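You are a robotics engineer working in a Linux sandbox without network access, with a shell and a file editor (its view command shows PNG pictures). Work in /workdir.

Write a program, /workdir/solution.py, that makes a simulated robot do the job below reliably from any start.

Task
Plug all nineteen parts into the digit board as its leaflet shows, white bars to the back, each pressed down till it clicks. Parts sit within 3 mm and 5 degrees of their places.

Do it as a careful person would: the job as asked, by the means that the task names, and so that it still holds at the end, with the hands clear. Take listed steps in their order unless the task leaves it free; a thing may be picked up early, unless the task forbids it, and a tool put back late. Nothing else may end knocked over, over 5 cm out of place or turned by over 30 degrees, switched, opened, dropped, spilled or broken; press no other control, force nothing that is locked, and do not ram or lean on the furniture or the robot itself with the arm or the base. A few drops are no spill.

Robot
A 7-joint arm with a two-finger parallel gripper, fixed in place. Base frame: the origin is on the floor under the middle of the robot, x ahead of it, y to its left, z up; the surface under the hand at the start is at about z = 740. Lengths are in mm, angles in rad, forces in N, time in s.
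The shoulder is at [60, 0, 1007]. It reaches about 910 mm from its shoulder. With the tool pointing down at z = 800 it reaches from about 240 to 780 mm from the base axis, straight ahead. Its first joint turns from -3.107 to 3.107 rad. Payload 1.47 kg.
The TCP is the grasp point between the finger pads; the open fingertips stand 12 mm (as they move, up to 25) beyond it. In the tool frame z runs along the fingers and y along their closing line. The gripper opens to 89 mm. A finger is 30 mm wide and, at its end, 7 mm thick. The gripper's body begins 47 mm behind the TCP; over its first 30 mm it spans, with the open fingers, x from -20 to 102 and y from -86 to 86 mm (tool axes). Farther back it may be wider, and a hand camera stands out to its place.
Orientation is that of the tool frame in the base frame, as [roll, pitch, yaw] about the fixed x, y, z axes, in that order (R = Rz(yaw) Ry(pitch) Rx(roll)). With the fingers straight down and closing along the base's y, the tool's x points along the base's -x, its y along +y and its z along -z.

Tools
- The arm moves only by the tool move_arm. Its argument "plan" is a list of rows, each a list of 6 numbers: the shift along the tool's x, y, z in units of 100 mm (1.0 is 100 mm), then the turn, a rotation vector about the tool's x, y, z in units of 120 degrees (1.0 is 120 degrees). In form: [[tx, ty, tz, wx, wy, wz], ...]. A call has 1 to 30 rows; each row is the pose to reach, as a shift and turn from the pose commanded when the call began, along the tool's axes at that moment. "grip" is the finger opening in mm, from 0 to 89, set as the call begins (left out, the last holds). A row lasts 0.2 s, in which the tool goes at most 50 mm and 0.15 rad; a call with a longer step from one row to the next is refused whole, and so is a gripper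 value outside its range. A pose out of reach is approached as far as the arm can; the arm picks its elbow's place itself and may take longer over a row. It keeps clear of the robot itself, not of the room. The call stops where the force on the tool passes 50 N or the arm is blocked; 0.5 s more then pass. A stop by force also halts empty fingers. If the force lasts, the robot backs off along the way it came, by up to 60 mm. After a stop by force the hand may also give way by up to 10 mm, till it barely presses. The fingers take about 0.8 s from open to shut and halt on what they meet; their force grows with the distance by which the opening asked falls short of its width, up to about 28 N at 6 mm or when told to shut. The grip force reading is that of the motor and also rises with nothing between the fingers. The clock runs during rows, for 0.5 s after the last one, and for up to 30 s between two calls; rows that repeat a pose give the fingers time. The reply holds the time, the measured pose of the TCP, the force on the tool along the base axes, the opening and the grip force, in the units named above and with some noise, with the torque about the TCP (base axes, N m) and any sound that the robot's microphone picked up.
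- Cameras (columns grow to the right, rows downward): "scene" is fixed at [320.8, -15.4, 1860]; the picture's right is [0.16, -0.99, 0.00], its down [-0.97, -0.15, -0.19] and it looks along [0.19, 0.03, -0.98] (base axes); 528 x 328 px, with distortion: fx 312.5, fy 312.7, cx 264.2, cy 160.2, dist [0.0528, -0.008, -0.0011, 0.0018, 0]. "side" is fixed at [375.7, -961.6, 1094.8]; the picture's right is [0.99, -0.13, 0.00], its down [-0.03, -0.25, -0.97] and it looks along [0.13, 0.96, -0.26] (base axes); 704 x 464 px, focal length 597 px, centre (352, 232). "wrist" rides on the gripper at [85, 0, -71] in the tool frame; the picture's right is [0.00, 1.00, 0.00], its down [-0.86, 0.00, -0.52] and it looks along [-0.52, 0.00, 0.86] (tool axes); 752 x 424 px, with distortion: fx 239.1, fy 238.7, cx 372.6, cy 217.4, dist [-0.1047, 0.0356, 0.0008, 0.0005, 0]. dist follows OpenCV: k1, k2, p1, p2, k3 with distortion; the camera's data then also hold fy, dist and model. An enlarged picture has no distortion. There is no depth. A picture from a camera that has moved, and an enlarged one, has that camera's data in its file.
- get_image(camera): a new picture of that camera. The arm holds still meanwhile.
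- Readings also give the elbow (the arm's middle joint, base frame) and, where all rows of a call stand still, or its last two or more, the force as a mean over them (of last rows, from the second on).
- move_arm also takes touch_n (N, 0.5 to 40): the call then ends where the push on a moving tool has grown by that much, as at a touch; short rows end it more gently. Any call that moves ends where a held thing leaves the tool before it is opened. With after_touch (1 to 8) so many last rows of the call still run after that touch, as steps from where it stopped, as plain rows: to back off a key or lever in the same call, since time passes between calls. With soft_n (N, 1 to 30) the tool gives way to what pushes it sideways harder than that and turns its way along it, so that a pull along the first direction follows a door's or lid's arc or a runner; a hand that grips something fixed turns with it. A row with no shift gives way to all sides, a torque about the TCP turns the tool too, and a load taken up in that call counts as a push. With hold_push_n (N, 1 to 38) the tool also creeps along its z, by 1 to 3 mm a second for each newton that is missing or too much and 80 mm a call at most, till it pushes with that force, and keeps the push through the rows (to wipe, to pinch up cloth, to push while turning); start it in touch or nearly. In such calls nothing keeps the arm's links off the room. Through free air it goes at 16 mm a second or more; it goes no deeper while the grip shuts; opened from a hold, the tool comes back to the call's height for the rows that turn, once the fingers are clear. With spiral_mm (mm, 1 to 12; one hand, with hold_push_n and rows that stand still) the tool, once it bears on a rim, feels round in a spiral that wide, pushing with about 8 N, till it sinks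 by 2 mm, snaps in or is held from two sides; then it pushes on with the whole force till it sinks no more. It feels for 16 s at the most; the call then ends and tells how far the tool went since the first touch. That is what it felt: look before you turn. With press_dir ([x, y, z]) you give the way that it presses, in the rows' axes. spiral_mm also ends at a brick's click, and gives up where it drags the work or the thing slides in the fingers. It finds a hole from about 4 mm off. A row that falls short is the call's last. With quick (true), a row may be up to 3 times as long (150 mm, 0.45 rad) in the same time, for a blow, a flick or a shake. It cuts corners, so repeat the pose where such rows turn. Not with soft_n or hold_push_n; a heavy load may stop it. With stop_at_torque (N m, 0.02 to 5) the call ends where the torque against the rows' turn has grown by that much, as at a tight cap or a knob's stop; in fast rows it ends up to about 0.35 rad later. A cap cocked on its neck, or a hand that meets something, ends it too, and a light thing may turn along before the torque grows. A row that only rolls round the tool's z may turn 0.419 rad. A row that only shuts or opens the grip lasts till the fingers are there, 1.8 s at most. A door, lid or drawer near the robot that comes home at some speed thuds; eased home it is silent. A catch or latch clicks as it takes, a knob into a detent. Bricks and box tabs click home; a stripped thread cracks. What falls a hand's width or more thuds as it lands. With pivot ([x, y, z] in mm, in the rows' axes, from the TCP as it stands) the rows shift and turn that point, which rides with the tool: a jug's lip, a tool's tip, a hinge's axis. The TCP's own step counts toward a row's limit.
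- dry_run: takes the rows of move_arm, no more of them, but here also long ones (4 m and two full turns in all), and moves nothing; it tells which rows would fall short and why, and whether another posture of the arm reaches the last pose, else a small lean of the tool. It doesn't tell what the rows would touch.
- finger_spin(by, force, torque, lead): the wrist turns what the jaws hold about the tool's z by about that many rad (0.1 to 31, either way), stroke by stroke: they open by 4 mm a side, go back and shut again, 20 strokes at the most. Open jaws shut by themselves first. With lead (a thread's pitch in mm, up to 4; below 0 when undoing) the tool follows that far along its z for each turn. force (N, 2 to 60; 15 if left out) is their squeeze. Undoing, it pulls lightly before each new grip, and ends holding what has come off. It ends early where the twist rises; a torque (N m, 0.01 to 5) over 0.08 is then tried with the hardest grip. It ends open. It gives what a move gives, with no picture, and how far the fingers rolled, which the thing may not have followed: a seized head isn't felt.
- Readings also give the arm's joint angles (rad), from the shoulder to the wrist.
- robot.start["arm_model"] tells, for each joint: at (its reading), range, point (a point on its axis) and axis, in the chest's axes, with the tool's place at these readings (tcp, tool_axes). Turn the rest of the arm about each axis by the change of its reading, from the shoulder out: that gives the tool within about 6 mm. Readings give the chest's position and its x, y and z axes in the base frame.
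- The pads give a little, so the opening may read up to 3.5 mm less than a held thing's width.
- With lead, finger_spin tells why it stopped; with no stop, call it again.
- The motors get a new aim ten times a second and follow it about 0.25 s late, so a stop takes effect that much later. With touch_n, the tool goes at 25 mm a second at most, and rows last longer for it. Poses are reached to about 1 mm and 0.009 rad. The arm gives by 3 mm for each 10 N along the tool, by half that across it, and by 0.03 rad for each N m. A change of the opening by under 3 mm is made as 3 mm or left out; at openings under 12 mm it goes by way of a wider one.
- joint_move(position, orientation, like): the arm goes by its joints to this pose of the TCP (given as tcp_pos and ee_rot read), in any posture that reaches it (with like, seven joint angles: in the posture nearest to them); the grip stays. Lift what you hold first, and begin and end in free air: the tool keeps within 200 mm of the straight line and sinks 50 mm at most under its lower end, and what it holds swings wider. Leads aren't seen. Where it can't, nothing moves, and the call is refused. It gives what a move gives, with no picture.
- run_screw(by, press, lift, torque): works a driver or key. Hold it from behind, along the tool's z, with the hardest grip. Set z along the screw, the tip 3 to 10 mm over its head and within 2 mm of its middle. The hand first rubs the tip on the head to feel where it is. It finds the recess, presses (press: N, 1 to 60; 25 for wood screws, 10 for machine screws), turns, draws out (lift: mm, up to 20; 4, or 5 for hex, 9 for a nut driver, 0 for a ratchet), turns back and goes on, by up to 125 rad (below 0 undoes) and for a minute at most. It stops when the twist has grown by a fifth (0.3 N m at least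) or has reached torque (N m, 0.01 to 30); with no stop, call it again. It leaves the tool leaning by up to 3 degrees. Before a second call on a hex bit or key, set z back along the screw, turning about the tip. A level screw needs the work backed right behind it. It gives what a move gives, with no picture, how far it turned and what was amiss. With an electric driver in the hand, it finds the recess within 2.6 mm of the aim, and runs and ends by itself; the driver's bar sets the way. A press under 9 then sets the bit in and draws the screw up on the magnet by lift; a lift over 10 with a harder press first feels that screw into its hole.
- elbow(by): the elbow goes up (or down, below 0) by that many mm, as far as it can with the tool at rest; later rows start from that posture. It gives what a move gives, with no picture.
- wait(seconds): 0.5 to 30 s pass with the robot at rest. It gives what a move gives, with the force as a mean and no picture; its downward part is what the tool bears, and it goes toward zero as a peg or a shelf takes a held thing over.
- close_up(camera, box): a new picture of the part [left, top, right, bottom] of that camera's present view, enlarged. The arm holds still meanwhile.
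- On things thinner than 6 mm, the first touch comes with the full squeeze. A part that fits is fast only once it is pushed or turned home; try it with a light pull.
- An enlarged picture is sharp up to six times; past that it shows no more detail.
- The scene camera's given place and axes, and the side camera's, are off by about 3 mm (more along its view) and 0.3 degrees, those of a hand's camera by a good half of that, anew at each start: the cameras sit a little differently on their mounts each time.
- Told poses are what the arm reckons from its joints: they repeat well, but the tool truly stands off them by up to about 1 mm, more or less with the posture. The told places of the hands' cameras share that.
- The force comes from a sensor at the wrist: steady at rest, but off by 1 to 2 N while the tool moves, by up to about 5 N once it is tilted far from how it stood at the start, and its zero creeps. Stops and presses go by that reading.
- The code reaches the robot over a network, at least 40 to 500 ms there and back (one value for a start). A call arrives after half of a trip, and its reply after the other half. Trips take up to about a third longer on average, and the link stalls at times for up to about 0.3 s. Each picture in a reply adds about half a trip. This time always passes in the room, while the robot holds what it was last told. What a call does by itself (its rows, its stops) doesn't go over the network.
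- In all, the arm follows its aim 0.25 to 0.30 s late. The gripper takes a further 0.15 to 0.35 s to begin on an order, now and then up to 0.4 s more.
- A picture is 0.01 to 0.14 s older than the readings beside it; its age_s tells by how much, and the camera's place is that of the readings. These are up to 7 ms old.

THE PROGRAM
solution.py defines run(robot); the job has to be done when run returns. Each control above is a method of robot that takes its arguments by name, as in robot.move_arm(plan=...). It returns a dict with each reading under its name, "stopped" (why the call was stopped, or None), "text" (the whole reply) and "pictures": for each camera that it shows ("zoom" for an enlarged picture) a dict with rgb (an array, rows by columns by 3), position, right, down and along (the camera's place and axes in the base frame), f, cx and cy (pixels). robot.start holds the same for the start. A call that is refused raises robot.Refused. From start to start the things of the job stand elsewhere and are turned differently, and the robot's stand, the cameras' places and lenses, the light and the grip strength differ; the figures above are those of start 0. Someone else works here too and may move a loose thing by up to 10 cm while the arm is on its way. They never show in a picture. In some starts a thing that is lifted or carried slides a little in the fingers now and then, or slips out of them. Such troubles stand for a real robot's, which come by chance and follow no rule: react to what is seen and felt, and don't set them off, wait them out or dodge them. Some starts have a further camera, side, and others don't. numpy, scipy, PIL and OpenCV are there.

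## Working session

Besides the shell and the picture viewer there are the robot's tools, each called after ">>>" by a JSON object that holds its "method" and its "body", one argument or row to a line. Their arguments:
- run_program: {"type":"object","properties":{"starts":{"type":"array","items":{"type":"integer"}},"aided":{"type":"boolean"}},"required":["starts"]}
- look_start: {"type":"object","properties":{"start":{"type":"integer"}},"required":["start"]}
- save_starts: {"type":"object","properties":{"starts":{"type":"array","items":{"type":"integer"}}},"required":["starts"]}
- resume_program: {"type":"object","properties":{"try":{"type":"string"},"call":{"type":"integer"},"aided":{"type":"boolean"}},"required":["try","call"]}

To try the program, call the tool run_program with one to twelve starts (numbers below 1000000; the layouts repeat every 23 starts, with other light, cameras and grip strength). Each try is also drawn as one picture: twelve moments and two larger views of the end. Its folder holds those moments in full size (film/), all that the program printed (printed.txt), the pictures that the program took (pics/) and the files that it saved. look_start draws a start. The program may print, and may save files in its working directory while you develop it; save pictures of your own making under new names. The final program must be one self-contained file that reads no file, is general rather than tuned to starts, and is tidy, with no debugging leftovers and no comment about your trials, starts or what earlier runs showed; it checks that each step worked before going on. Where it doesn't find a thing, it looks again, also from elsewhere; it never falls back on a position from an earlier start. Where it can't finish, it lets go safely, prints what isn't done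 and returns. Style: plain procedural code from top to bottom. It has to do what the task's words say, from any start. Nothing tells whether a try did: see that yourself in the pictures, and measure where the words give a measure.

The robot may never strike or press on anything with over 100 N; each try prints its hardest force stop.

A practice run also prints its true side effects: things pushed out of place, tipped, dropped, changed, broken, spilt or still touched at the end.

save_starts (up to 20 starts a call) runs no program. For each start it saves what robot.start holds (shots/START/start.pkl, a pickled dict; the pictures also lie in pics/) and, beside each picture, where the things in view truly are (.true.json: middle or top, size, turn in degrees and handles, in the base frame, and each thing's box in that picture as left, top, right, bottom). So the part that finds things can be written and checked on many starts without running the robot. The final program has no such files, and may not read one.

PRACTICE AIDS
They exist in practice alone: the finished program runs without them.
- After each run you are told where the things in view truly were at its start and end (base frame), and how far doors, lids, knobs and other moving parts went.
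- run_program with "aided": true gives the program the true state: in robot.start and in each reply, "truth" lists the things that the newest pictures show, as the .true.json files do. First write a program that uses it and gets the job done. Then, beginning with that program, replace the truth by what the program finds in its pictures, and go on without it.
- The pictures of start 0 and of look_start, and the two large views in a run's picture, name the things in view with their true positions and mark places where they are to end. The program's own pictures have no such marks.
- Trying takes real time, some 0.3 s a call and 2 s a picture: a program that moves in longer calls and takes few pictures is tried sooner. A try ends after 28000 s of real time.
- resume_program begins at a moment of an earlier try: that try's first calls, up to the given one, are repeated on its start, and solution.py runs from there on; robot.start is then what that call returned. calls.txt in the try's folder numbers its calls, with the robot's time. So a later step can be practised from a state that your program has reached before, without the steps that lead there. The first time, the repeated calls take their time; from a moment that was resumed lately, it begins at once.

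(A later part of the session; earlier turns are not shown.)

```bash
cd /workdir && cat src/20_pictures.py src/30_fit.py
```

```text
# ---------------------------------------------------------------- pictures

def make_view(picture, hand=()):
    """A picture with its camera's place, corrected by the calibration, and the fingers that stand in it."""
    told = pose(squared_up([picture[key] for key in ("right", "down", "along")]), picture["position"])
    return SimpleNamespace(rgb=np.asarray(picture["rgb"], np.float32), told=told, frame=told @ arm.camera_error,
                           focal=picture["f"], centre=np.array([picture["cx"], picture["cy"]]),
                           maps={}, hand=list(hand), screens=[])


def project(view, points):
    local = (points - view.frame[:3, 3]) @ view.frame[:3, :3]
    return local[..., :2] * (view.focal / np.maximum(local[..., 2:], 1)) + view.centre


def rays_through(view, pixels):
    flat = (np.asarray(pixels, float) - view.centre) / view.focal
    return np.concatenate([flat, np.ones_like(flat[..., :1])], -1) @ view.frame[:3, :3].T


def on_level(view, pixels, height):
    """Where the rays through these pixels meet a level plane."""
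    rays = rays_through(view, pixels)
    return view.frame[:3, 3] + rays * ((height - view.frame[2, 3]) / rays[..., 2:])


def pixel_grid(view, stride):
    return np.stack(np.meshgrid(*(np.arange(0, size, stride) for size in view.rgb.shape[1::-1])), -1)


def in_picture(view, pixels, margin=1):
    (rows, columns), u, v = view.rgb.shape[:2], pixels[..., 0], pixels[..., 1]
    return (u >= margin) & (v >= margin) & (u < columns - margin) & (v < rows - margin)


def sample(image, pixels):
    """The image's values at any array of places, interpolated."""
    count = pixels.size // 2
    grid = np.zeros((count // 256 + 1, 256, 2), np.float32)
    grid.reshape(-1, 2)[:count] = np.clip(pixels.reshape(-1, 2), -9, 9999)
    values = cv2.remap(image, grid, None, cv2.INTER_LINEAR, borderMode=cv2.BORDER_REPLICATE)
    return values.reshape((-1,) + image.shape[2:])[:count].reshape(pixels.shape[:-1] + image.shape[2:])


def facing(views, point, solids, claimed=(), size=50.0, most=3):
    """The nearest views that show a point, each with the solids that may hide its surroundings and their depth.

    What the claimed boxes explain in a picture counts as hidden too.
    """
    chosen = [view for view in views if in_picture(view, project(view, point), 8)]
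    chosen = sorted(chosen, key=lambda view: length(view.frame[:3, 3] - point))[:most]
    for view in chosen:
        eye, grid = view.frame[:3, 3], pixel_grid(view, 2)
        line = np.linspace(point, eye, 16)[:-2]
        view.screens = boxes_near(line, [*solids, *claimed, *view.hand], size)
        near = length(grid - project(view, point)) < size * view.focal / length(eye - point)
        view.depth = np.full(near.shape, 1e4, np.float32)
        rays = rays_through(view, grid[near])
        free = first_hit(eye, rays, boxes_near(point, claimed, 2 * size)) == 1e4
        view.depth[near] = first_hit(eye, rays, view.screens) * free
    return chosen


def log_colour(view):
    """The logarithm of each channel, relative to the board's white."""
    if "log" not in view.maps:
        view.maps["log"] = np.log(cv2.GaussianBlur(view.rgb, (0, 0), 0.9) / bench.white + 0.03).astype(np.float32)
    return view.maps["log"]


def table_light(view):
    """How bright the table is in this picture, or would be; paper is about twice as bright."""
    grid = pixel_grid(view, 12)
    paper = first_hit(view.frame[:3, 3], rays_through(view, grid), fixed_boxes()[1:2] + bench.leaflets) < 1e4
    return np.percentile(sample(log_colour(view), grid)[..., 1] - 0.55 * paper, 60)


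def colour_map(view, name):
    """From 0 to 1, how much each pixel looks like the named material."""
    if name not in view.maps:
        r, g, b = cv2.split(log_colour(view))
        red, warm, light = r - g, g - b, np.maximum(np.maximum(r, g), b) - table_light(view)
        rust, tint = red - warm / 2, np.hypot(red, warm)
        margins = {
            "display": lambda: [(rust - 0.27) / 0.1, (warm - 0.25 * red) / 0.1],
            "decoder": lambda: [(warm - 0.55) / 0.15, (-0.1 - rust) / 0.06],
            "beige": lambda: [(warm - 0.15) / 0.06, (0.028 - rust) / 0.04, (rust + 0.12) / 0.06, (light + 1.3) / 0.3],
            "green": lambda: [(-0.22 - red) / 0.15, (warm - 0.08) / 0.1],
            "blue": lambda: [(-0.22 - warm) / 0.12, (0.6 * red - warm) / 0.1],
            "red": lambda: [(red - 0.45) / 0.2, (0.25 * red - warm) / 0.1],
            "black": lambda: [(-0.62 - light) / 0.25, (0.3 - tint) / 0.1],
            "rack": lambda: [(warm - 0.2) / 0.06, (rust - 0.025) / 0.04, (0.27 - rust) / 0.1],
            "bar": lambda: [(0.25 - tint) / 0.1, (light + 0.7) / 0.2],
            "thing": lambda: [np.maximum(tint - 0.25, np.minimum(light - 0.25, g - ndimage.grey_opening(g, 55) - 0.3)) / 0.1],
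        }[name]()
        view.maps[name] = np.clip(0.5 + np.min(margins, 0), 0, 1).astype(np.float32)
    return view.maps[name]


def vote(views, points, names, solids):
    """For each material, the mean over the views in which a point is in sight, and how many those are."""
    sums, counts = np.zeros((len(names),) + points.shape[:-1]), np.zeros(points.shape[:-1])
    for view in views:
        pixels = project(view, points)
        seen = in_picture(view, pixels)
        seen[seen] = ~hidden(points[seen], view.frame[:3, 3], solids + view.hand)
        counts += seen
        for total, name in zip(sums, names):
            total[seen] += sample(colour_map(view, name), pixels[seen])
    return sums / np.maximum(counts, 1), counts


# ---------------------------------------------------------------- the pose of a part

@lru_cache(None)
def face_samples(kind):
    """Points on the body where it shows its own colour, with normals and shares of a typical view's area."""
    (_, low, high), (_, top_low, top_high) = part_boxes(kind)[:2]
    points, normals, areas = box_faces(low, high, max(4.0, (high - low).max() / 12), inset=True)
    bare = ~((points >= top_low - 0.5) & (points <= top_high + 0.5)).all(1)
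    return points[bare], normals[bare], 4 * areas[bare] / areas.sum()


@lru_cache(None)
def edge_samples(kind):
    """Points along the body's rounded edges, with the normals of the two faces that meet there."""
    _, low, high = part_boxes(kind)[0]
    rows = []
    for along, first, second in product(range(3), (-1, 1), (-1, 1)):
        one, two = first * np.eye(3)[(along + 1) % 3], second * np.eye(3)[(along + 2) % 3]
        corner = np.where(one + two > 0, high - BEVEL, low + BEVEL)
        for corner[along] in np.arange(low[along] + 2, high[along] - 1.9, max(1.5, (high - low).max() / 40)):
            rows.append((*corner, *one, *two))
    return np.hsplit(np.array(rows), 3)


def coverage(kind, poses, views):
    """For each pose, how much of the body is seen in its own colour, and how much in another."""
    points, normals, areas = face_samples(kind)
    points, facets = np.vstack([points.T, np.ones(len(points))]).astype(np.float32), (normals.T * areas).astype(np.float32)
    right, wrong = np.zeros((2, len(poses)))
    for view in views:
        local = (np.linalg.inv(view.frame) @ poses)[:, :3]
        sight = np.einsum("nij,ni->nj", local[:, :, :3], -unit(local @ np.append(body_middle(kind), 1)))
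        weights = np.maximum(sight.astype(np.float32) @ facets, 0)
        lens = np.array([[view.focal, 0, view.centre[0]], [0, view.focal, view.centre[1]], [0, 0, 1]])
        u, v, depth = (np.swapaxes(lens @ local, 0, 1).astype(np.float32).reshape(-1, 4) @ points).reshape(3, len(poses), -1)
        u, v = u / depth, v / depth
        seen = depth < cv2.remap(view.depth, u / 2, v / 2, cv2.INTER_NEAREST)
        colour = cv2.remap(colour_map(view, kind), u, v, cv2.INTER_LINEAR) * seen
        right += (weights * colour).sum(1)
        wrong += (weights * (np.float32(0.9) * seen + np.float32(0.1) - colour)).sum(1)
    return right / len(views), wrong / len(views)


def best_covers(kind, poses, views, spread, keep=20, rounds=8):
    """Improves the most promising poses by ever smaller random steps; the best come first."""
    poses = poses[np.argsort(np.subtract(*coverage(kind, poses, views)))[-keep:]]
    for scale in np.geomspace(1, 0.25, rounds):
        steps = dice.normal(size=(len(poses), 12, 6)) * spread * scale
        steps[:, 0] = 0
        tries = nudged(poses[:, None], steps, body_middle(kind))
        scores = np.subtract(*coverage(kind, tries.reshape(-1, 4, 4), views)).reshape(len(poses), -1)
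        poses = tries[np.arange(len(poses)), scores.argmax(1)]
    return poses[np.argsort(-scores.max(1))]


def outline(kind, frame, view):
    """Points on the body's visible edges: place, direction across the edge, and whether on the silhouette."""
    corners, one, two = edge_samples(kind)
    eye = view.frame[:3, 3]
    sight = unit(carry(np.linalg.inv(frame), eye) - corners)
    a, b = (one * sight).sum(1, keepdims=True), (two * sight).sum(1, keepdims=True)
    outer, inner = a * b <= 0, np.minimum(a, b) > 0.06
    across = unit(np.where(outer, abs(b) * one + abs(a) * two, b * one - a * two))
    points = corners + BEVEL * np.where(outer, across, unit(one + two))
    placed, (_, low, high) = carry(frame, points), part_boxes(kind)[1]
    seen = (outer | inner)[:, 0] & in_picture(view, project(view, placed), 4)
    seen &= ~hidden(placed, eye, view.screens + [box(frame, low + (-1, -1, 0.5), high + (1, 1, 0.5))])
    return points[seen], across[seen], outer[seen, 0]


def find_edges(kind, frame, view, reach):
    """Looks across each outline point, up to reach mm, for the edge in the picture."""
    points, across, outer = outline(kind, frame, view)
    pixels = project(view, carry(frame, points))
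    per_mm = (project(view, carry(frame, points + 0.1 * across)) - pixels) * 10
    scale = view.focal / length(frame[:3, 3] - view.frame[:3, 3])
    step = max(0.1, 0.5 / scale)
    wide = int(round(max(0.7, 2 / scale) / step))
    offsets = np.arange(-int(reach / step) - wide - 1, int(reach / step) + wide + 2) * step
    lines = pixels[:, None] + per_mm[:, None] * offsets[:, None]
    colours, inside = np.exp(sample(log_colour(view), lines) / 2), sample(colour_map(view, kind), lines)
    slope = length(colours[:, wide + 1:1 - wide] - colours[:, wide - 1:-1 - wide]) / (step * scale)
    before, after = inside[:, :-2 * wide], inside[:, 2 * wide:]
    fits = np.where(outer[:, None], before * (1.15 - after), np.minimum(before, after))
    offsets = offsets[wide:-wide]
    best = np.argmax((slope * fits * np.exp(-(offsets / reach) ** 2))[:, 1:-1], 1) + 1
    index = np.arange(len(points))
    a, b, c = slope[index, best - 1], slope[index, best], slope[index, best + 1]
    found = offsets[best] + step * np.clip((a - c) / np.minimum(2 * (a - 2 * b + c), -1e-9), -1, 1)
    weights = np.clip(b * fits[index, best] / 0.02, 0, 1) ** 2 * np.where(outer, 1, 0.3)
    return points, across, outer, found, weights, abs(found) < max(0.45, 1.5 / scale)


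def refine(kind, frame, views, slack=(5, 5, 5, 0.3, 0.3, 0.3), reaches=(2.5, 2.0, 1.5, 1.0, 0.8)):
    """Moves the pose till the outline lies on the pictures' edges; also tells what share of it does."""
    middle, moved = body_middle(kind), np.zeros(6)
    stiffness = np.diag(1 / np.square(slack))
    for reach in reaches:
        normal, pull, hits, count = stiffness.copy(), -stiffness @ moved, 0, 10
        for view in views:
            points, across, outer, found, weights, close = find_edges(kind, frame, view, reach)
            hits, count = hits + (outer & close & (weights > 0.1)).sum(), count + outer.sum()
            jacobian = np.hstack([across, np.cross(points - middle, across)])
            weights = weights / (1 + (found / (0.4 * reach)) ** 2) ** 2 / 0.4 ** 2
            normal += jacobian.T * weights @ jacobian
            pull += jacobian.T @ (weights * found)
        step = np.linalg.solve(normal, pull)
        frame, moved = nudged(frame, step, middle), moved + step
    return frame, hits / count


def marks_seen(kind, frame, views):
    """From -1 to 1, how well pins and a white bar show where this pose has them."""
    (size_x, _, size_z), pins, _ = KINDS[kind]
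    shafts = carry(frame, [(x, y, -z) for x, y in pins for z in (3, 5, 7, 9, 11)])
    bar = carry(frame, [(size_x / 2 - 5, y, size_z + 0.1) for y in range(-14, 15, 2)])
    total, count = 0.0, 2.0
    for view in views:
        eye, screens = view.frame[:3, 3], view.screens + part_boxes(kind, frame)[:2]
        across = np.cross(unit(shafts - eye), frame[:3, 2])
        lines = project(view, shafts[:, None] + unit(across)[:, None] * np.array([-3.6, -1.4, -0.7, 0, 0.7, 1.4, 3.6])[:, None])
        light = sample(log_colour(view), lines).mean(-1)
        ridge = np.minimum(abs(light[:, 1:-1] - light[:, :1]), abs(light[:, 1:-1] - light[:, -1:])).max(1)
        weights = length(across) * (in_picture(view, lines[:, 3]) & ~hidden(shafts, eye, screens))
        total, count = total + weights @ (np.minimum(ridge / 0.12, 2) - 1), count + weights.sum()
        if is_large(kind):
            weights = in_picture(view, project(view, bar)) & ~hidden(bar, eye, screens)
            total += weights @ (2 * sample(colour_map(view, "bar"), project(view, bar)) - 1)
            count += weights.sum()
    return total / count


def judged(kind, frame, views, ground, others, tilt_slack):
    """A body's pose, turned the way that its pins and bar show and refined, with a mark for its likelihood."""
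    slack = (4, 4, 4, *(tilt_slack + 0.3 * (abs(frame[2, :3]) > 0.9)))
    frame, support = refine(kind, frame, views, slack)
    twists = np.pi * (np.eye(4, 3, -1) if is_large(kind) else np.outer(np.arange(4) / 2, (0, 1, 0)))
    flips = nudged(frame, np.hstack([0 * twists, twists]), body_middle(kind))
    options = []
    for flip in flips if is_large(kind) or kind == "green" else flips[::2]:
        if is_large(kind) or kind == "green":
            flip, support = refine(kind, flip, views, (2, 2, 2, 0.04, 0.04, 0.04), (1.5, 1.0, 0.8))
        right, wrong = np.ravel(coverage(kind, flip[None], views))
        fill, marks = right / (right + wrong + 0.02), marks_seen(kind, flip, views)
        surface = carry(flip, part_skin(kind))
        sunk, afloat = -distance_to(surface, ground).min(), distance_to(surface, ground + others).min()
        quality = fill + support + 0.4 * marks - 0.08 * max(sunk - 2, afloat - 2, 0)
        options.append(SimpleNamespace(kind=kind, frame=flip, middle=carry(flip, body_middle(kind)), quality=quality, failures=[], dbg=(right, fill, support, marks, sunk)))
    return max(options, key=lambda part: part.quality)


def fit_part(kind, seed, views, others):
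    """The likeliest pose of a part near a point, however it lies."""
    ground = boxes_near(seed, fixed_boxes(), 70)
    views = facing(views, seed, fixed_boxes(), others)
    spread = np.repeat([4.0 if is_large(kind) else 2.0, 0.12], 3)
    resting = np.eye(3) if is_large(kind) else turn("y", 90)
    level = turn("z", np.arange(0, 360, 10)) @ resting
    level = pose(level, seed - level @ body_middle(kind))
    level = best_covers(kind, level, views, spread * (1, 1, 1, *abs(resting[2])), keep=4)
    anyhow = Rotation.random(500, random_state=dice).as_matrix()
    anyhow = best_covers(kind, pose(anyhow, seed - anyhow @ body_middle(kind)), views, spread, keep=30)
    distinct = []
    for frame in best_covers(kind, anyhow, views, spread / 2, keep=15):
        if len(distinct) < 3 and all(abs(frame[:3, :3].T @ other[:3, :3]).trace() < 2.95 for other in distinct):
            distinct.append(frame)
    options = [judged(kind, level[0], views, ground, others, 0.02)]
    options += [judged(kind, frame, views, ground, others, 0.3) for frame in distinct]
    return max(options, key=lambda part: part.quality + 0.03 * (part is options[0]))


def find_parts(views, low, high, kinds, least):
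    """The parts of these kinds that the views show between two corners, down to a least quality."""
    axes = np.arange(low[0], high[0], 4.0), np.arange(low[1], high[1], 4.0), bench.table + np.array([7, 14, 22, 31, 42, 54])
    points = np.stack(np.meshgrid(*axes, indexing="ij"), -1)
    shares, counts = vote(views, points, kinds, fixed_boxes()[1:])
    parts = []
    for kind, share in zip(kinds, shares * np.minimum(counts, 2) / 2):
        size = 13 if is_large(kind) else 3
        level = ndimage.uniform_filter(share, (size, size, 1))
        level -= 0.6 * ndimage.uniform_filter(share, (size + 14, size + 14, 1))
        peaks = (level == ndimage.maximum_filter(level, (size + 2, size + 2, 11))) & (level > (0.12 if is_large(kind) else 0.25))
        wanted = sum(kind == place[0] for place in PLACES)
        for seed in points[peaks][np.argsort(-level[peaks])][:2 * wanted + 8]:
            found = [solid for part in parts for solid in part_boxes(part.kind, part.frame)[:2]]
            if distance_to(seed, found) > 3 and any(in_picture(view, project(view, seed), 8) for view in views):
                part = fit_part(kind, seed, views, found)
                if part.quality > least and distance_to(part.middle, found) > 3:
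                    parts.append(part)
    return parts
```

```bash
cd /workdir && cat src/40_arm.py src/50_board.py
```

```text
# ---------------------------------------------------------------- the arm

def learn_arm(robot):
    start, model = robot.start, robot.start["arm_model"]
    chest = pose(squared_up(start["chest axes"]), start["chest position"])
    arm.robot, arm.at, arm.held, arm.asked = robot, np.array(model["at"]), None, start["width"]
    arm.low, arm.high = np.transpose(model["range"]) + [[0.15], [-0.15]]
    arm.points, arm.axes = carry(chest, model["point"]), unit(np.array(model["axis"]) @ chest[:3, :3].T)
    arm.tool = chest @ pose(squared_up(model["tool_axes"]), model["tcp"])
    note(start)
    arm.aim, arm.lens, arm.camera_error = arm.pose, start["pictures"]["wrist"], np.eye(4)
    arm.camera = np.linalg.inv(arm.pose) @ make_view(arm.lens).told


def note(reply):
    arm.pose = pose(Rotation.from_euler("xyz", reply["ee_rot"]).as_matrix(), reply["tcp_pos"])
    arm.angles, arm.width = np.array(reply["joint angles"]), reply["width"]


def command(control, target, **arguments):
    """Runs one move, keeps track of the commanded pose, and notices a part that has left the fingers."""
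    try:
        reply = control(**arguments)
    except arm.robot.Refused as refusal:
        raise Setback(f"a move was refused: {refusal}") from None
    note(reply)
    arm.aim = arm.pose if reply["stopped"] else target
    if arm.held and (abs(arm.width - arm.held.width) > 2.5 or "left the tool" in (reply["stopped"] or "")):
        arm.held, bench.stale = None, True
        raise Setback("the part slipped")
    return reply


def chain(angles):
    """For a stack of postures: the tool's poses, and a point on each joint's axis with its direction."""
    frames, points, axes = pose(position=np.zeros((len(angles), 3))), [], []
    for point, axis, change in zip(arm.points, arm.axes, (angles - arm.at).T):
        points.append(carry(frames, point))
        axes.append(frames[:, :3, :3] @ axis)
        frames = nudged(frames, np.outer(change, [0, 0, 0, *axis]), point)
    return frames @ arm.tool, np.stack(points, 1), np.stack(axes, 1)


def solve_angles(targets, angles):
    """Postures near the given ones that reach the targets with the elbow up, and their strain (infinite if none)."""
    angles, freedom = np.array(angles, float), np.array([1, 1, 0.03, 1, 1, 1, 1])
    reached, active = np.zeros(len(angles), bool), np.arange(len(angles))
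    for _ in range(25):
        frames, points, axes = chain(angles[active])
        twist = Rotation.from_matrix(targets[active, :3, :3] @ np.swapaxes(frames[:, :3, :3], 1, 2)).as_rotvec()
        errors = np.hstack([(targets[active, :3, 3] - frames[:, :3, 3]) / 300, twist])
        rates = np.concatenate([np.cross(axes, frames[:, None, :3, 3] - points) / 300, axes], 2)
        weighted = rates * freedom[:, None]
        steps = weighted @ np.linalg.solve(np.swapaxes(rates, 1, 2) @ weighted + 2e-4 * np.eye(6), errors[..., None])
        steps = steps[..., 0] * 0.5 / np.maximum(abs(steps).max(1), 0.5)
        angles[active] = np.clip(angles[active] + steps, arm.low, arm.high)
        reached[active] = abs(errors).max(1) < 1e-3
        active = active[~reached[active]]
        if not len(active):
            break
    wrists = chain(angles)[1][:, 5]
    stretch, room = length(wrists - arm.points[1]), np.minimum(angles - arm.low, arm.high - angles)
    strain = (0.2 * abs(angles[:, 4]) + 2 * abs(angles[:, 2]) + np.maximum(stretch - 600, 0) / 30
              + 3 * np.maximum(0.25 - room, 0).sum(1))
    possible = reached & (stretch > 200) & (stretch < 642) & (wrists[:, 2] > bench.table + 95)
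    return angles, np.where(possible, strain, np.inf)


def postures(targets):
    """The most comfortable posture for each target, and its strain."""
    seeds = np.array([[0, 0, 0, 1.2, roll, bend, 0] for roll, bend in ((0, 1.2), (0, -0.8), (1.5, 1.0), (-1.5, 1.0))])
    goals, angles = np.repeat(targets, len(seeds), 0), np.tile(seeds, (len(targets), 1))
    wrists = carry(goals, (0, 0, -250)) - arm.points[1]
    angles[:, 0] = np.arctan2(wrists[:, 1], wrists[:, 0])
    left = np.swapaxes(chain(angles)[0], 1, 2)[:, :3, :3] @ goals[:, :3, :3]
    angles[:, 6] = np.arctan2(left[:, 1, 0] - left[:, 0, 1], left[:, 0, 0] + left[:, 1, 1])
    angles, strain = solve_angles(goals, np.clip(angles, arm.low, arm.high))
    best = np.arange(len(targets)) * len(seeds) + strain.reshape(len(targets), -1).argmin(1)
    return angles[best], strain[best]


@lru_cache(None)
def hand_skin(width, spacing):
    return skin(hand_boxes(width), spacing)


@lru_cache(None)
def finger_skin(width, spacing):
    return skin(finger_boxes(width), spacing)


def moving_points():
    """Points all over the hand and what it holds, in the tool's frame."""
    width = round(arm.width)
    held = [carry(arm.held.frame, part_skin(arm.held.kind))] if arm.held else []
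    return np.vstack([hand_skin(width, 30), finger_skin(width, 30)] + held)


def raised(tools, points):
    """The poses straight above at which these points of the tool are high enough for a swing."""
    lift = np.maximum(bench.table + SWING_HEIGHT - carry(tools, points)[..., 2].min(-1), 0)
    return shifted(tools, lift[..., None] * UP)


def reaching(tools, points):
    """Postures above some poses from which the arm can glide down to them, and the strain of that."""
    angles, strain = postures(raised(tools, points))
    return angles, np.maximum(strain, solve_angles(tools, angles)[1])


def glide(target, pace=40.0, **options):
    """A straight move of the tool, pace mm to a row; tells whether it was stopped."""
    way = np.linalg.inv(arm.aim) @ target
    shift, twist = way[:3, 3], Rotation.from_matrix(way[:3, :3]).as_rotvec()
    count = int(min(30, 1 + max(length(shift) / pace, length(twist) / 0.1)))
    rows = np.outer(np.arange(1, count + 1) / count, np.r_[shift / 100, np.degrees(twist) / 120])
    stopped = command(arm.robot.move_arm, target, plan=rows.tolist(), **options)["stopped"]
    if "touch_n" not in options and (stopped or length(arm.pose[:3, 3] - target[:3, 3]) > 8):
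        raise Setback("the hand didn't get where it was sent")
    return bool(stopped)


def set_grip(width):
    if abs(width - arm.asked) > 1:
        arm.asked = float(np.clip(width, 0, 89))
        command(arm.robot.move_arm, arm.aim, plan=[[0.0] * 6], grip=arm.asked)


def rise(pace=40.0):
    target = raised(arm.aim, moving_points())
    if target[2, 3] > arm.aim[2, 3] + 1:
        glide(target, pace)


def routes(goal):
    """Lists of postures, the shortest first, by which the joints reach a goal with the hand clear of everything."""
    count, points = 400, moving_points()
    spread = np.linspace(0, 1, count)[:, None] * (0.3, 0.5, 0, 0.7, 0.7, 0.7, 0.5)
    vias = np.clip((arm.angles + goal) / 2 + dice.normal(size=(count, 7)) * spread, arm.low, arm.high)
    shares = np.linspace(0, 1, 10)[:, None]
    paths = np.stack([arm.angles + shares * (vias - arm.angles)[:, None], vias[:, None] + shares * (goal - vias)[:, None]], 1)
    tools = chain(paths.reshape(-1, 7))[0].reshape(count, 2, -1, 4, 4)
    places = tools[..., :3, 3]
    costs = length(np.diff(places, axis=2)).sum((1, 2)) + 3 * places[..., 2].max((1, 2)) + 100 * length(vias - vias[0])
    costs[0] -= 400

    def permitted(legs):
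        straight = legs[..., :1, :] + np.linspace(0, 1, legs.shape[-2])[:, None] * (legs[..., -1:, :] - legs[..., :1, :])
        sag = np.minimum(legs[..., 0, 2], legs[..., -1, 2]) - legs[..., 2].min(-1)
        return (sag < 40) & (length(legs - straight).max(-1) < 170)

    for index in np.argsort(costs):
        if permitted(places[index]).all() and length(places[index, ..., :2] - arm.points[0, :2]).min() > 170:
            swept = carry(tools[index].reshape(-1, 4, 4), points)
            room = np.minimum(swept[..., 2].min(1) - bench.table - PASSING_HEIGHT, distance_to(swept, bench.leaflets).min(1) - 20)
            if room.min() > min(0, room[0] - 2, room[-1] - 2):
                if index == 0 and permitted(places[0].reshape(-1, 3)):
                    yield [goal]
                yield [vias[index], goal]


def travel(target, angles=None):
    """Goes up, swings over by the joints, and glides down to the target."""
    rise()
    if angles is None:
        angles, strain = (result[0] for result in reaching(target[None], moving_points()))
        if not np.isfinite(strain):
            raise Setback("a pose is out of reach")
    above = raised(target, moving_points())
    angles = solve_angles(above[None], angles[None])[0][0]
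    refused = 0
    while length(arm.aim[:3, 3] - above[:3, 3]) > 0.01 or angle_between(arm.aim, above) > 0.01:
        route = next(islice(routes(angles), refused, None), None)
        if route is None or refused > 6:
            raise Setback("no clear way was found")
        try:
            for posture in route:
                tool = above if posture is angles else chain(posture[None])[0][0]
                orientation = Rotation.from_matrix(tool[:3, :3]).as_euler("xyz")
                if command(arm.robot.joint_move, tool, position=tool[:3, 3].tolist(), orientation=orientation.tolist(),
                           like=posture.tolist())["stopped"]:
                    raise Setback("a swing was stopped")
        except Setback as setback:
            if "refused" not in str(setback):
                raise
            refused += 1
    if above[2, 3] > target[2, 3] + 0.01:
        glide(target, 25)


# ---------------------------------------------------------------- looking

def photograph(point, half_width):
    """An enlarged picture from the hand's camera round a point; half_width is in pixels of the plain picture."""
    lens = arm.lens
    local = carry(np.linalg.inv(arm.pose @ arm.camera), point)
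    flat = np.clip(local[:2] / max(local[2], 1), -1.3, 1.3)
    bulge = 1 + lens["dist"][0] * (flat @ flat) + lens["dist"][1] * (flat @ flat) ** 2
    size = np.array(np.shape(lens["rgb"])[1::-1])
    half = half_width * size / size[0]
    middle = np.clip(flat * bulge * lens["f"] + (lens["cx"], lens["cy"]), half, size - half)
    corners = [int(value) for value in (*(middle - half), *(middle + half))]
    picture = arm.robot.close_up(camera="wrist", box=corners)["pictures"]["zoom"]
    return make_view(picture, finger_boxes(arm.width, arm.pose))


def viewpoints(point, distance, yaws=(0, -50, 50)):
    """Reachable tool poses with a point well inside the picture: poses, postures, ways to the camera, and strain."""
    bearing = np.degrees(np.arctan2(*(point - arm.points[0])[1::-1]))
    slants = [(0, 0)] + list(product((16, 34), range(0, 360, 45)))
    sights = np.array([turn("z", heading) @ turn("y", slant) @ UP for slant, heading in slants])
    rotations = np.array([turn("z", bearing + yaw) @ turn("y", -tilt) @ DOWN for yaw in yaws for tilt in range(-15, 56, 10)])
    sights, rotations = np.repeat(sights, len(rotations), 0), np.tile(rotations, (len(sights), 1, 1))
    tools = pose(rotations, point + distance * sights - rotations @ arm.camera[:3, 3])
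    local = carry(np.linalg.inv(tools @ arm.camera), point)
    off_centre = length((local[:, :2] / local[:, 2:] + (0, 0.38)) * (0.5, 1))
    placed = carry(tools, moving_points())
    usable = (off_centre < 0.2) & (placed[..., 2].min(1) > bench.table + SWING_HEIGHT)
    usable[usable] = distance_to(placed[usable], bench.leaflets).min(1) > 25
    if not usable.any():
        raise Setback("there is nowhere to look from")
    angles, strain = postures(tools[usable])
    return tools[usable], angles, sights[usable], strain + 2 * off_centre[usable]


def look(point, distance, half_width, costs, yaws=(0, -50, 50)):
    """A picture of a point from the viewpoint that a function of the way to the camera and the posture likes best."""
    tools, angles, sights, strain = viewpoints(point, distance, yaws)
    costs = costs(sights) + 0.3 * strain + 0.1 * length(angles - arm.angles)
    for index in np.argsort(costs)[:3]:
        if np.isfinite(costs[index]):
            try:
                travel(tools[index], angles[index])
                return [photograph(point, half_width)]
            except Setback as setback:
                print(f"Trying another viewpoint: {setback}.")
    return []


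def from_above(sights):
    return 3 * length(sights - UP)


# ---------------------------------------------------------------- the board and the calibration

def dark_spots(view, height, radius=2.1):
    """Pixels in the middle of dark round spots that could be holes in a level surface."""
    size = radius * view.focal / np.linalg.norm(on_level(view, view.centre, height) - view.frame[:3, 3])
    light = view.rgb.max(2)
    disc = cv2.getStructuringElement(cv2.MORPH_ELLIPSE, (2 * int(2.2 * size) + 5,) * 2)
    ground = cv2.morphologyEx(cv2.GaussianBlur(light, (0, 0), 1), cv2.MORPH_CLOSE, disc)
    dark = cv2.GaussianBlur(light, (0, 0), 0.7) < 0.42 * ground
    _, _, stats, middles = cv2.connectedComponentsWithStats(dark.astype(np.uint8))
    width, tall, area = stats[:, 2:].T
    round_ones = (np.maximum(width, tall) < 1.7 * np.minimum(width, tall)) & (area > 0.6 * width * tall)
    return middles[round_ones & (area > 0.8 * size ** 2) & (area < 7 * size ** 2) & in_picture(view, middles, 2 * size)]


def match_pattern(spots, pattern, yaws, tolerance=4.0):
    """The level pose that lays most of the pattern on the spots, and how many that are."""
    best, tree = (np.eye(4), 0), cKDTree(spots)
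    for yaw in yaws:
        turned = pattern @ turn("z", yaw).T
        offsets = (spots[:, None] - turned[::1 + len(pattern) // 6]).reshape(-1, 3)
        distances = tree.query(offsets[:, None] + turned, distance_upper_bound=tolerance)[0]
        counts = np.maximum(1 - (distances / tolerance) ** 4, 0).sum(1)
        if counts.max() > best[1]:
            best = pose(turn("z", yaw), offsets[counts.argmax()]), counts.max()
    return best


def socket_sightings(view, board, tolerance):
    """The sockets that a view shows, and their pixels."""
    pixels = dark_spots(view, board[2, 3])
    distances, nearest = cKDTree(carry(board, SOCKETS)).query(on_level(view, pixels, board[2, 3]))
    return SOCKETS[nearest[distances < tolerance]], pixels[distances < tolerance]


def calibrate(views, board):
    """Fits the board's pose and the camera's error to the sockets seen from all sides."""
    def placed(values):
        arm.camera_error = nudged(np.eye(4), values[:6])
        for view in views:
            view.frame = view.told @ arm.camera_error
        return nudged(board, [*values[6:9], 0, 0, values[9]])

    def misses(values):
        frame = placed(values)
        errors = [(project(view, carry(frame, sockets)) - pixels).ravel() for view, (sockets, pixels) in zip(views, seen)]
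        return np.concatenate(errors + [values[:3] / 2, values[3:6] / 0.004])

    values = np.zeros(10)
    for tolerance in (5.0, 2.0):
        frame = placed(values)
        seen = [socket_sightings(view, frame, tolerance) for view in views]
        values = least_squares(misses, values, loss="soft_l1", f_scale=0.5, x_scale="jac").x
    return placed(values)


def paper_white(views):
    """The colour of the board's paper, against which all colours are judged."""
    points = carry(bench.board, [(x, y, 0) for x in range(-100, 101, 5) for y in range(-155, 156, 5)])
    colours = np.vstack([sample(view.rgb, project(view, points))[in_picture(view, project(view, points))] for view in views])
    colours = colours[colours.max(1) < 248]
    white = np.median(colours[colours.sum(1) > np.percentile(colours.sum(1), 40)], 0)
    return white * 140 / white[1]


def find_board():
    """Looks over the table till the sockets' pattern shows, then measures it from several sides."""
    views, height = [], bench.table + BOARD_HEIGHT
    for x, y in product((580, 430, 700), (50, -200, 300)):
        for view in look(np.array([x, y, height]), 330, 215, from_above, (0,)):
            spots = on_level(view, dark_spots(view, height), height)
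            board, count = match_pattern(spots, SOCKETS, np.arange(-40, 40.1, 1.0)) if len(spots) > 20 else (None, 0)
            if count > 22:
                views = [view]
        if views:
            break
    else:
        return False
    for yaw, sight in ((0, (0, 0, 1)), (80, (0, 0.3, 0.95)), (-80, (0, -0.3, 0.95)), (0, (-0.5, 0, 0.85)), (0, (0.4, 0, 0.9))):
        views += look(board[:3, 3], 250, 215, lambda sights: 5 * length(sights - sight), (yaw,))
    bench.board = calibrate(views, board)
    bench.table, bench.white = bench.board[2, 3] - BOARD_HEIGHT, paper_white(views)
    return True
```

```bash
cd /workdir && cat src/55_survey.py src/60_plan.py
```

```text
# ---------------------------------------------------------------- the things on the table

def find_racks(views):
    """The two wooden racks, which lie loose on either side of the board."""
    racks = []
    for side in (-1, 1):
        steps = [(x, side * y, -BOARD_HEIGHT, 0, 0, yaw) for x, y, yaw in
                 product(range(-90, 101, 24), range(230, 370, 20), np.radians(range(-24, 25, 8)))]
        poses = nudged(bench.board, steps)
        near = facing(views, poses[:, :3, 3].mean(0), fixed_boxes()[1:2], size=200, most=4)
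        if near:
            frame = best_covers("rack", poses, near, np.array([6, 6, 0, 0, 0, 0.03]), keep=4)[0]
            frame, support = refine("rack", frame, near, (9, 9, 0.01, 1e-4, 1e-4, 0.1), (10, 8, 5, 3, 2, 1.5))
            racks += [frame] * int(support > 0.25)
    return racks


def find_leaflets(views):
    """The leaflets behind the board, found by the bright edge on which each stands; they lean back."""
    xs, ys = np.arange(150.0, 270, 2), np.arange(-560.0, 700, 4)
    points = carry(bench.board, np.stack(np.meshgrid(xs, ys, -BOARD_HEIGHT, indexing="ij"), -1)[:, :, 0])
    steps = np.full((len(views),) + points.shape[:2], np.nan)
    for step, view in zip(steps, views):
        pixels = project(view, points)
        light = np.where(in_picture(view, pixels), sample(log_colour(view), pixels).min(-1), np.nan)
        step[2:-2] = light[4:] - light[:-4]
    rise = np.nansum(steps, 0) / np.maximum(np.isfinite(steps).sum(0), 1)
    rise = ndimage.maximum_filter1d(rise, 3, 0)
    runs, count = ndimage.label(ndimage.binary_closing(ndimage.median_filter(rise, (1, 15)) > 0.2, np.ones((1, 17))))
    leaflets = []
    for label in range(1, count + 1):
        rows, columns = np.nonzero(runs == label)
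        spot = carry(bench.board, (xs[rows].mean() + 10, ys[columns].mean(), -BOARD_HEIGHT))
        if np.ptp(ys[columns]) > 150 and distance_to(spot, leaflets) > 5:
            slope, foot = np.polyfit(ys[columns], xs[rows], 1)
            frame = bench.board @ pose(turn("z", -np.degrees(slope)) @ turn("y", 22), (foot - 1, 0, -BOARD_HEIGHT))
            leaflets.append(box(frame, (0, ys[columns].min() - 6, -20), (120, ys[columns].max() + 6, 320)))
    return leaflets


def find_clutter(views, low, high):
    """Boxes round whatever else lies on the table."""
    axes = np.arange(low[0], high[0], 3.0), np.arange(low[1], high[1], 3.0), bench.table + 7
    points = np.stack(np.meshgrid(*axes, indexing="ij"), -1)[:, :, 0]
    known = fixed_boxes()[1:] + [solid for part in bench.parts for solid in part_boxes(part.kind, part.frame)]
    shares, _ = vote(views, points, ["thing"], known)
    blobs, count = ndimage.label(ndimage.binary_opening((shares[0] > 0.7) & (distance_to(points, known) > 4), np.ones((3, 3))))
    boxes = []
    for label in range(1, count + 1):
        middle, size, yaw = cv2.minAreaRect(points[blobs == label][:, :2].astype(np.float32))
        half = np.array(size) / 2 + 3
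        if half.max() < 160:
            boxes.append(box(pose(turn("z", yaw), (*middle, bench.table)), (*-half, -20), (*half, 18)))
    return boxes


def survey():
    """Looks over the whole bench and lists what is there."""
    set_grip(89)
    views, jitter = [], dice.uniform(-30, 30, 2)
    for x, ys in ((-260, (-270, 0, 270)), (-110, (380, 125, -125, -380)), (40, (-270, 0, 270)), (180, (380, 125, -125, -380))):
        for y in ys:
            views += look(carry(bench.board, (x + jitter[0], y + jitter[1], -BOARD_HEIGHT)), 340, 215, from_above, (0, -25, 25))
        if not bench.leaflets and x > 0:
            bench.leaflets = find_leaflets(views)
    read_survey(views)


def read_survey(views):
    low, high = bench.board[:2, 3] - (400, 520), bench.board[:2, 3] + (340, 520)
    bench.leaflets, bench.racks = find_leaflets(views), []
    bench.racks = find_racks(views)
    bench.parts = find_parts(views, low, high, kinds_left(), 1.0)
    bench.clutter, bench.stale = find_clutter(views, low, high), False


def inspect(part):
    """Measures a part and its neighbours from close by; gives the part anew, or None if it isn't there."""
    set_grip(89)
    solids = fixed_boxes()[1:] + loose_boxes(part)
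    samples = part.middle + np.array(list(product((-9, 0, 9), (-9, 0, 9), (-2, 5))))
    distance = 230 if is_large(part.kind) else 200

    def blocked(sights):
        solid = boxes_near(part.middle, solids, 150)
        return np.array([hidden(samples, part.middle + distance * sight, solid).mean() for sight in sights])

    views = look(part.middle, distance, 115, lambda sights: from_above(sights) + 3 * blocked(sights))
    for _ in range(1 + (len(part.failures) > 0)):
        taken = [unit(view.frame[:3, 3] - part.middle) for view in views] or [UP]
        views += look(part.middle, distance, 115, lambda sights: 3 * blocked(sights) + dice.uniform(0, 0.2, len(sights))
                      + 5 * np.maximum(0.55 - length(sights[:, None] - taken).min(1), 0))
    return read_close_ups(part, views)


def read_close_ups(part, views):
    if len(views) < 2:
        raise Setback("the part can't be seen from two sides")
    kinds = [kind for kind in kinds_left() if kind == part.kind or kind != "black"]
    found = find_parts(views, part.middle[:2] - 52, part.middle[:2] + 52, kinds, 1.3)
    same = [new for new in found if new.kind == part.kind and new.quality > 1.55]
    chosen = min(same, key=lambda new: length(new.middle - part.middle), default=None)
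    bench.parts = found + [old for old in bench.parts if old is not part and length(old.middle - part.middle) > 30
                           and all(length(old.middle - new.middle) > 18 for new in found)]
    bench.clutter = [solid for solid in bench.clutter if all(distance_to(new.middle, [solid]) > 4 for new in found)]
    if chosen:
        chosen.failures = part.failures
    return chosen


def kinds_left():
    plugged = [kind for kind, _ in bench.plugged]
    wanted = [place[0] for place in PLACES]
    return [kind for kind in dict.fromkeys(wanted) if wanted.count(kind) > plugged.count(kind)]


# ---------------------------------------------------------------- choosing a grasp

def facing_pads(kind, axis):
    """For fingers closing along an axis of the part: their width, the middle, and the points that pads can bear on."""
    size, pins, top = KINDS[kind]
    if axis == 2:
        width = PIN_LENGTH + size[2] + top[3]
        return width, np.array([0, 0, width / 2 - PIN_LENGTH]), np.array([(a, b + c, 0) for a, b in pins for c in (-2, 2)])
    points, normals, _ = box_faces(*part_boxes(kind)[0][1:], 2.0, inset=True)
    return size[axis], body_middle(kind), points[normals[:, axis] > 0] - body_middle(kind)


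@lru_cache(None)
def grasp_table(kind, axis):
    """Poses of the tool in the part's frame for one closing axis: poses, turn numbers, costs and overhangs.

    The overhang is how far above its seat the part is when the fingers just clear the board.
    """
    width, middle, bearing = facing_pads(kind, axis)
    stride = 2.5 if is_large(kind) else 1.0
    offsets = stride * np.array([(side, 0, depth) for side in np.arange(-12, 12.1, 1.5) for depth in range(-10, 11)])
    offsets = offsets[offsets[:, 2] < 14]
    closing, first = np.eye(3)[axis], np.eye(3)[(axis + 1) % 3]
    rows = []
    for number, angle in enumerate(range(0, 360, 5)):
        along = turn("xyz"[axis], angle) @ first
        rotation = np.column_stack([np.cross(closing, along), closing, along])
        local = (bearing @ rotation)[None] - offsets[:, None]
        covered = (abs(local[..., 0]) < 14) & (local[..., 2] < -1) & (local[..., 2] > -30)
        area = 60.0 * covered.all(1) if axis == 2 else 4.0 * covered.sum(1)
        lever = length((covered[..., None] * (bearing @ rotation)[:, ::2]).sum(1) / np.maximum(covered.sum(1), 1)[:, None])
        costs = (250 if is_large(kind) else 110) / np.maximum(area, 1) + 0.03 * lever + (0.4, 0, 4)[axis]
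        tools = pose(rotation, middle + (offsets - finger_tip(width) * UP) @ rotation.T)
        overhang = np.maximum(1.5 - carry(tools, finger_skin(width, 50))[..., 2].min(1), 0)
        rows.append([column[area >= (110 if is_large(kind) else 48)] for column in (tools, np.full(len(area), number), costs, overhang)])
    return [np.concatenate(column) for column in zip(*rows)]


@lru_cache(None)
def closing_points(width, gap):
    """Points on the ends of the open fingers, and on their tips once shut."""
    reach = finger_tip(width) - finger_tip(width + 2 * gap)
    opened, shut = finger_skin(width + 2 * gap, 7.5) + max(reach, 0) * UP, finger_skin(width, 7.5)
    return np.vstack([opened[opened[:, 2] > finger_tip(width) - 30], shut[shut[:, 2] > finger_tip(width) - 1]])


def crowding(tools, points, margin, fixed, loose):
    """The cost of coming close to things with these points of the tool: infinite for fixed ones, high for loose ones."""
    placed = carry(tools, points)
    hard = distance_to(placed, fixed, margin + 2).min(1) - margin
    soft = distance_to(placed, loose, margin + 2).min(1) - margin
    return (np.where(hard < 0, np.inf, 0.35 * (2 - hard) ** 2) + 0.5 * (2 - np.maximum(soft, 0)) + (soft < 0) * (14 - soft))


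def hand_cost(tools, width, loose):
    """The cost of the hand's body being at each pose, with the postures from which it comes down there."""
    costs, angles = crowding(tools, hand_skin(width, 13), 4.0, fixed_boxes(), loose), np.zeros((len(tools), 7))
    clear = np.isfinite(costs)
    if clear.any():
        angles[clear], strain = reaching(tools[clear], np.vstack([finger_skin(width, 50), 45 * UP]))
        costs[clear] += strain
    return costs, angles


def approach(tools):
    """The way up from a grasp that keeps the part between the fingers."""
    closing = tools[..., :3, 1]
    return unit(UP - closing * closing[..., 2:])


def possible_grasps(part, gap):
    """The grasps that fit round a part where it lies, the best of each direction."""
    fixed, loose = (boxes_near(part.middle, boxes, 90) for boxes in (fixed_boxes(), loose_boxes(part)))
    grasps = []
    for axis in range(2 if is_large(part.kind) else 3):
        width = facing_pads(part.kind, axis)[0]
        tools, turns, costs, overhang = grasp_table(part.kind, axis)
        tools = part.frame @ tools
        usable = tools[:, 2, 2] < -np.cos(np.radians(56))
        usable[usable] = carry(tools[usable], finger_skin(width, 50))[..., 2].min(1) > bench.table
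        if not usable.any():
            continue
        tools, turns, costs, overhang = (column[usable] for column in (tools, turns, costs, overhang))
        costs = costs + crowding(tools, closing_points(width, gap), 0.6, fixed, loose) + 1 + tools[:, 2, 2]
        order = np.argsort(costs + 0.12 * np.minimum(overhang, 8.5))
        best = order[np.unique((2 * turns + (overhang > 8.5))[order], return_index=True)[1]]
        best = np.repeat(best[np.isfinite(costs[best])], 2)
        if not len(best):
            continue
        both = tools[best] @ pose(turn("z", 180 * np.arange(len(best))))
        above = shifted(both, 14 * approach(both))
        extra, angles = hand_cost(both, width + 2 * gap, loose_boxes(part))
        extra += 0.3 * crowding(above, closing_points(width, gap), 0.6, fixed, loose)
        extra += sum(5.0 * (angle_between(both, failed) < 22) for failed in part.failures)
        grasps += [SimpleNamespace(tool=tool, angles=posture, cost=cost, overhang=short, width=width, opening=width + 2 * gap,
                                   held=np.linalg.inv(tool) @ part.frame, pluggable=axis < 2 and short <= 8.5)
                   for tool, posture, cost, short in zip(both, angles, costs[best] + extra, overhang[best]) if np.isfinite(cost)]
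    return grasps


def free_spots(part, count=3):
    """Places on the table in front of the board with the most room round them."""
    spots = carry(bench.board, [(x, y, 8 - BOARD_HEIGHT) for x in range(-260, -160, 15) for y in range(-300, 301, 15)])
    spots = spots[abs(spots[:, 1]) < 330]
    costs = -distance_to(spots, fixed_boxes()[1:] + loose_boxes(part), 75) + 0.03 * length(spots - (part.middle if part else arm.pose[:3, 3]))
    chosen = []
    for _ in range(count):
        chosen.append(spots[costs.argmin()] - 8 * UP)
        costs = costs + 40 * (length(spots - chosen[-1]) < 70)
    return chosen


def resting_goals(part):
    """Poses on the free table from which a part is easier to plug in, with their costs."""
    if is_large(part.kind):
        rests = [(turn("z", yaw), 6) for yaw in range(0, 360, 45)]
        rests += [(turn("y", 90) @ turn("z", roll), 10) for roll in range(0, 360, 90)]
    else:
        rests = [(turn("y", 90) @ turn("z", roll), 6 + 4 * (roll % 180 > 0)) for roll in (0, 180, 48, -48, 132, -132)]
        rests += [(turn("y", 45) @ turn("z", roll), 10) for roll in (0, 180)]
    goals = []
    for spot in free_spots(part):
        bearing = np.degrees(np.arctan2(*(spot - arm.points[0])[1::-1]))
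        for (rotation, cost), heading in product(rests, (65, 90, 115, -65, -90, -115)):
            frame = pose(turn("z", bearing + heading) @ rotation)
            points = carry(frame, part_skin(part.kind))
            frame = shifted(frame, spot - (*points[:, :2].mean(0), points[:, 2].min()))
            grasp_room = spot + turn("z", bearing + heading) @ (140, 0, 25)
            cost += 0.1 * (40 - distance_to(grasp_room, fixed_boxes()[1:] + loose_boxes(part), 40))
            goals.append((frame, cost + 0.05 * (60 - distance_to(spot + 8 * UP, loose_boxes(part), 60))))
    return goals


def seats_of(kind, seat):
    return [seat] if is_large(kind) else [seat, seat @ pose(turn("z", 180))]


def releasing(goals, held, width):
    """The tool's poses that bring a held part to its goals, lifted till the fingers clear the surface; and the lifts."""
    tools = goals @ np.linalg.inv(held)
    surface = np.where(goals[:, 2, 3] > bench.board[2, 3] - 1, goals[:, 2, 3], bench.table)
    surface = np.where(distance_to(goals[:, :3, 3], fixed_boxes()[1:2]) < 1, surface, bench.table)
    lifts = np.maximum(surface + 1.5 - carry(tools, closing_points(width, 5))[..., 2].min(1), 0)
    return shifted(tools, lifts[:, None] * UP), lifts


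def release_cost(tools, width, loose):
    costs = crowding(tools, finger_skin(width + 10, 7.5), 0.6, fixed_boxes()[2:], loose)
    return costs + hand_cost(tools, width + 10, loose)[0]


def plan_move(part, seat):
    """The best grasp for a part and where to take it: to its seat, or else to the free table; None if there is none."""
    grasps = possible_grasps(part, 4.5)
    if min((grasp.cost for grasp in grasps), default=99) > 6:
        grasps += possible_grasps(part, 2.5)
    goals = [(frame, 0) for frame in (seats_of(part.kind, seat) if seat is not None else [])] + resting_goals(part)
    frames, prices = (np.array(column) for column in zip(*goals))
    options = []
    for grasp in grasps:
        tools, lifts = releasing(frames, grasp.held, grasp.width)
        slant = np.degrees(np.arccos(abs(unit(carry(np.linalg.inv(grasp.held), arm.camera[:3, 3]))[2])))
        costs = grasp.cost + prices + 0.12 * lifts + (prices == 0) * (0.1 * max(0, 16 - slant) + 0.6 * is_large(part.kind) * (1 + tools[:, 2, 2]))
        usable = (tools[:, 2, 2] < -np.cos(np.radians(63))) & np.where(prices == 0, grasp.pluggable, lifts < 14)
        options += [(costs[k], grasp, k, tools[k]) for k in np.flatnonzero(usable)]
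    options.sort(key=lambda option: option[0])
    best = None
    for first in range(0, min(len(options), 600), 40):
        batch = options[first:first + 40]
        if best and batch[0][0] > best.cost - 0.5:
            break
        for width in {grasp.width for _, grasp, _, _ in batch}:
            alike = [option for option in batch if option[1].width == width]
            extras = release_cost(np.array([option[3] for option in alike]), width, loose_boxes(part))
            for (cost, grasp, k, _), extra in zip(alike, extras):
                if cost + extra < (best.cost if best else np.inf):
                    best = SimpleNamespace(cost=cost + extra, grasp=grasp, goal=frames[k], plugs=prices[k] == 0)
    return best
```

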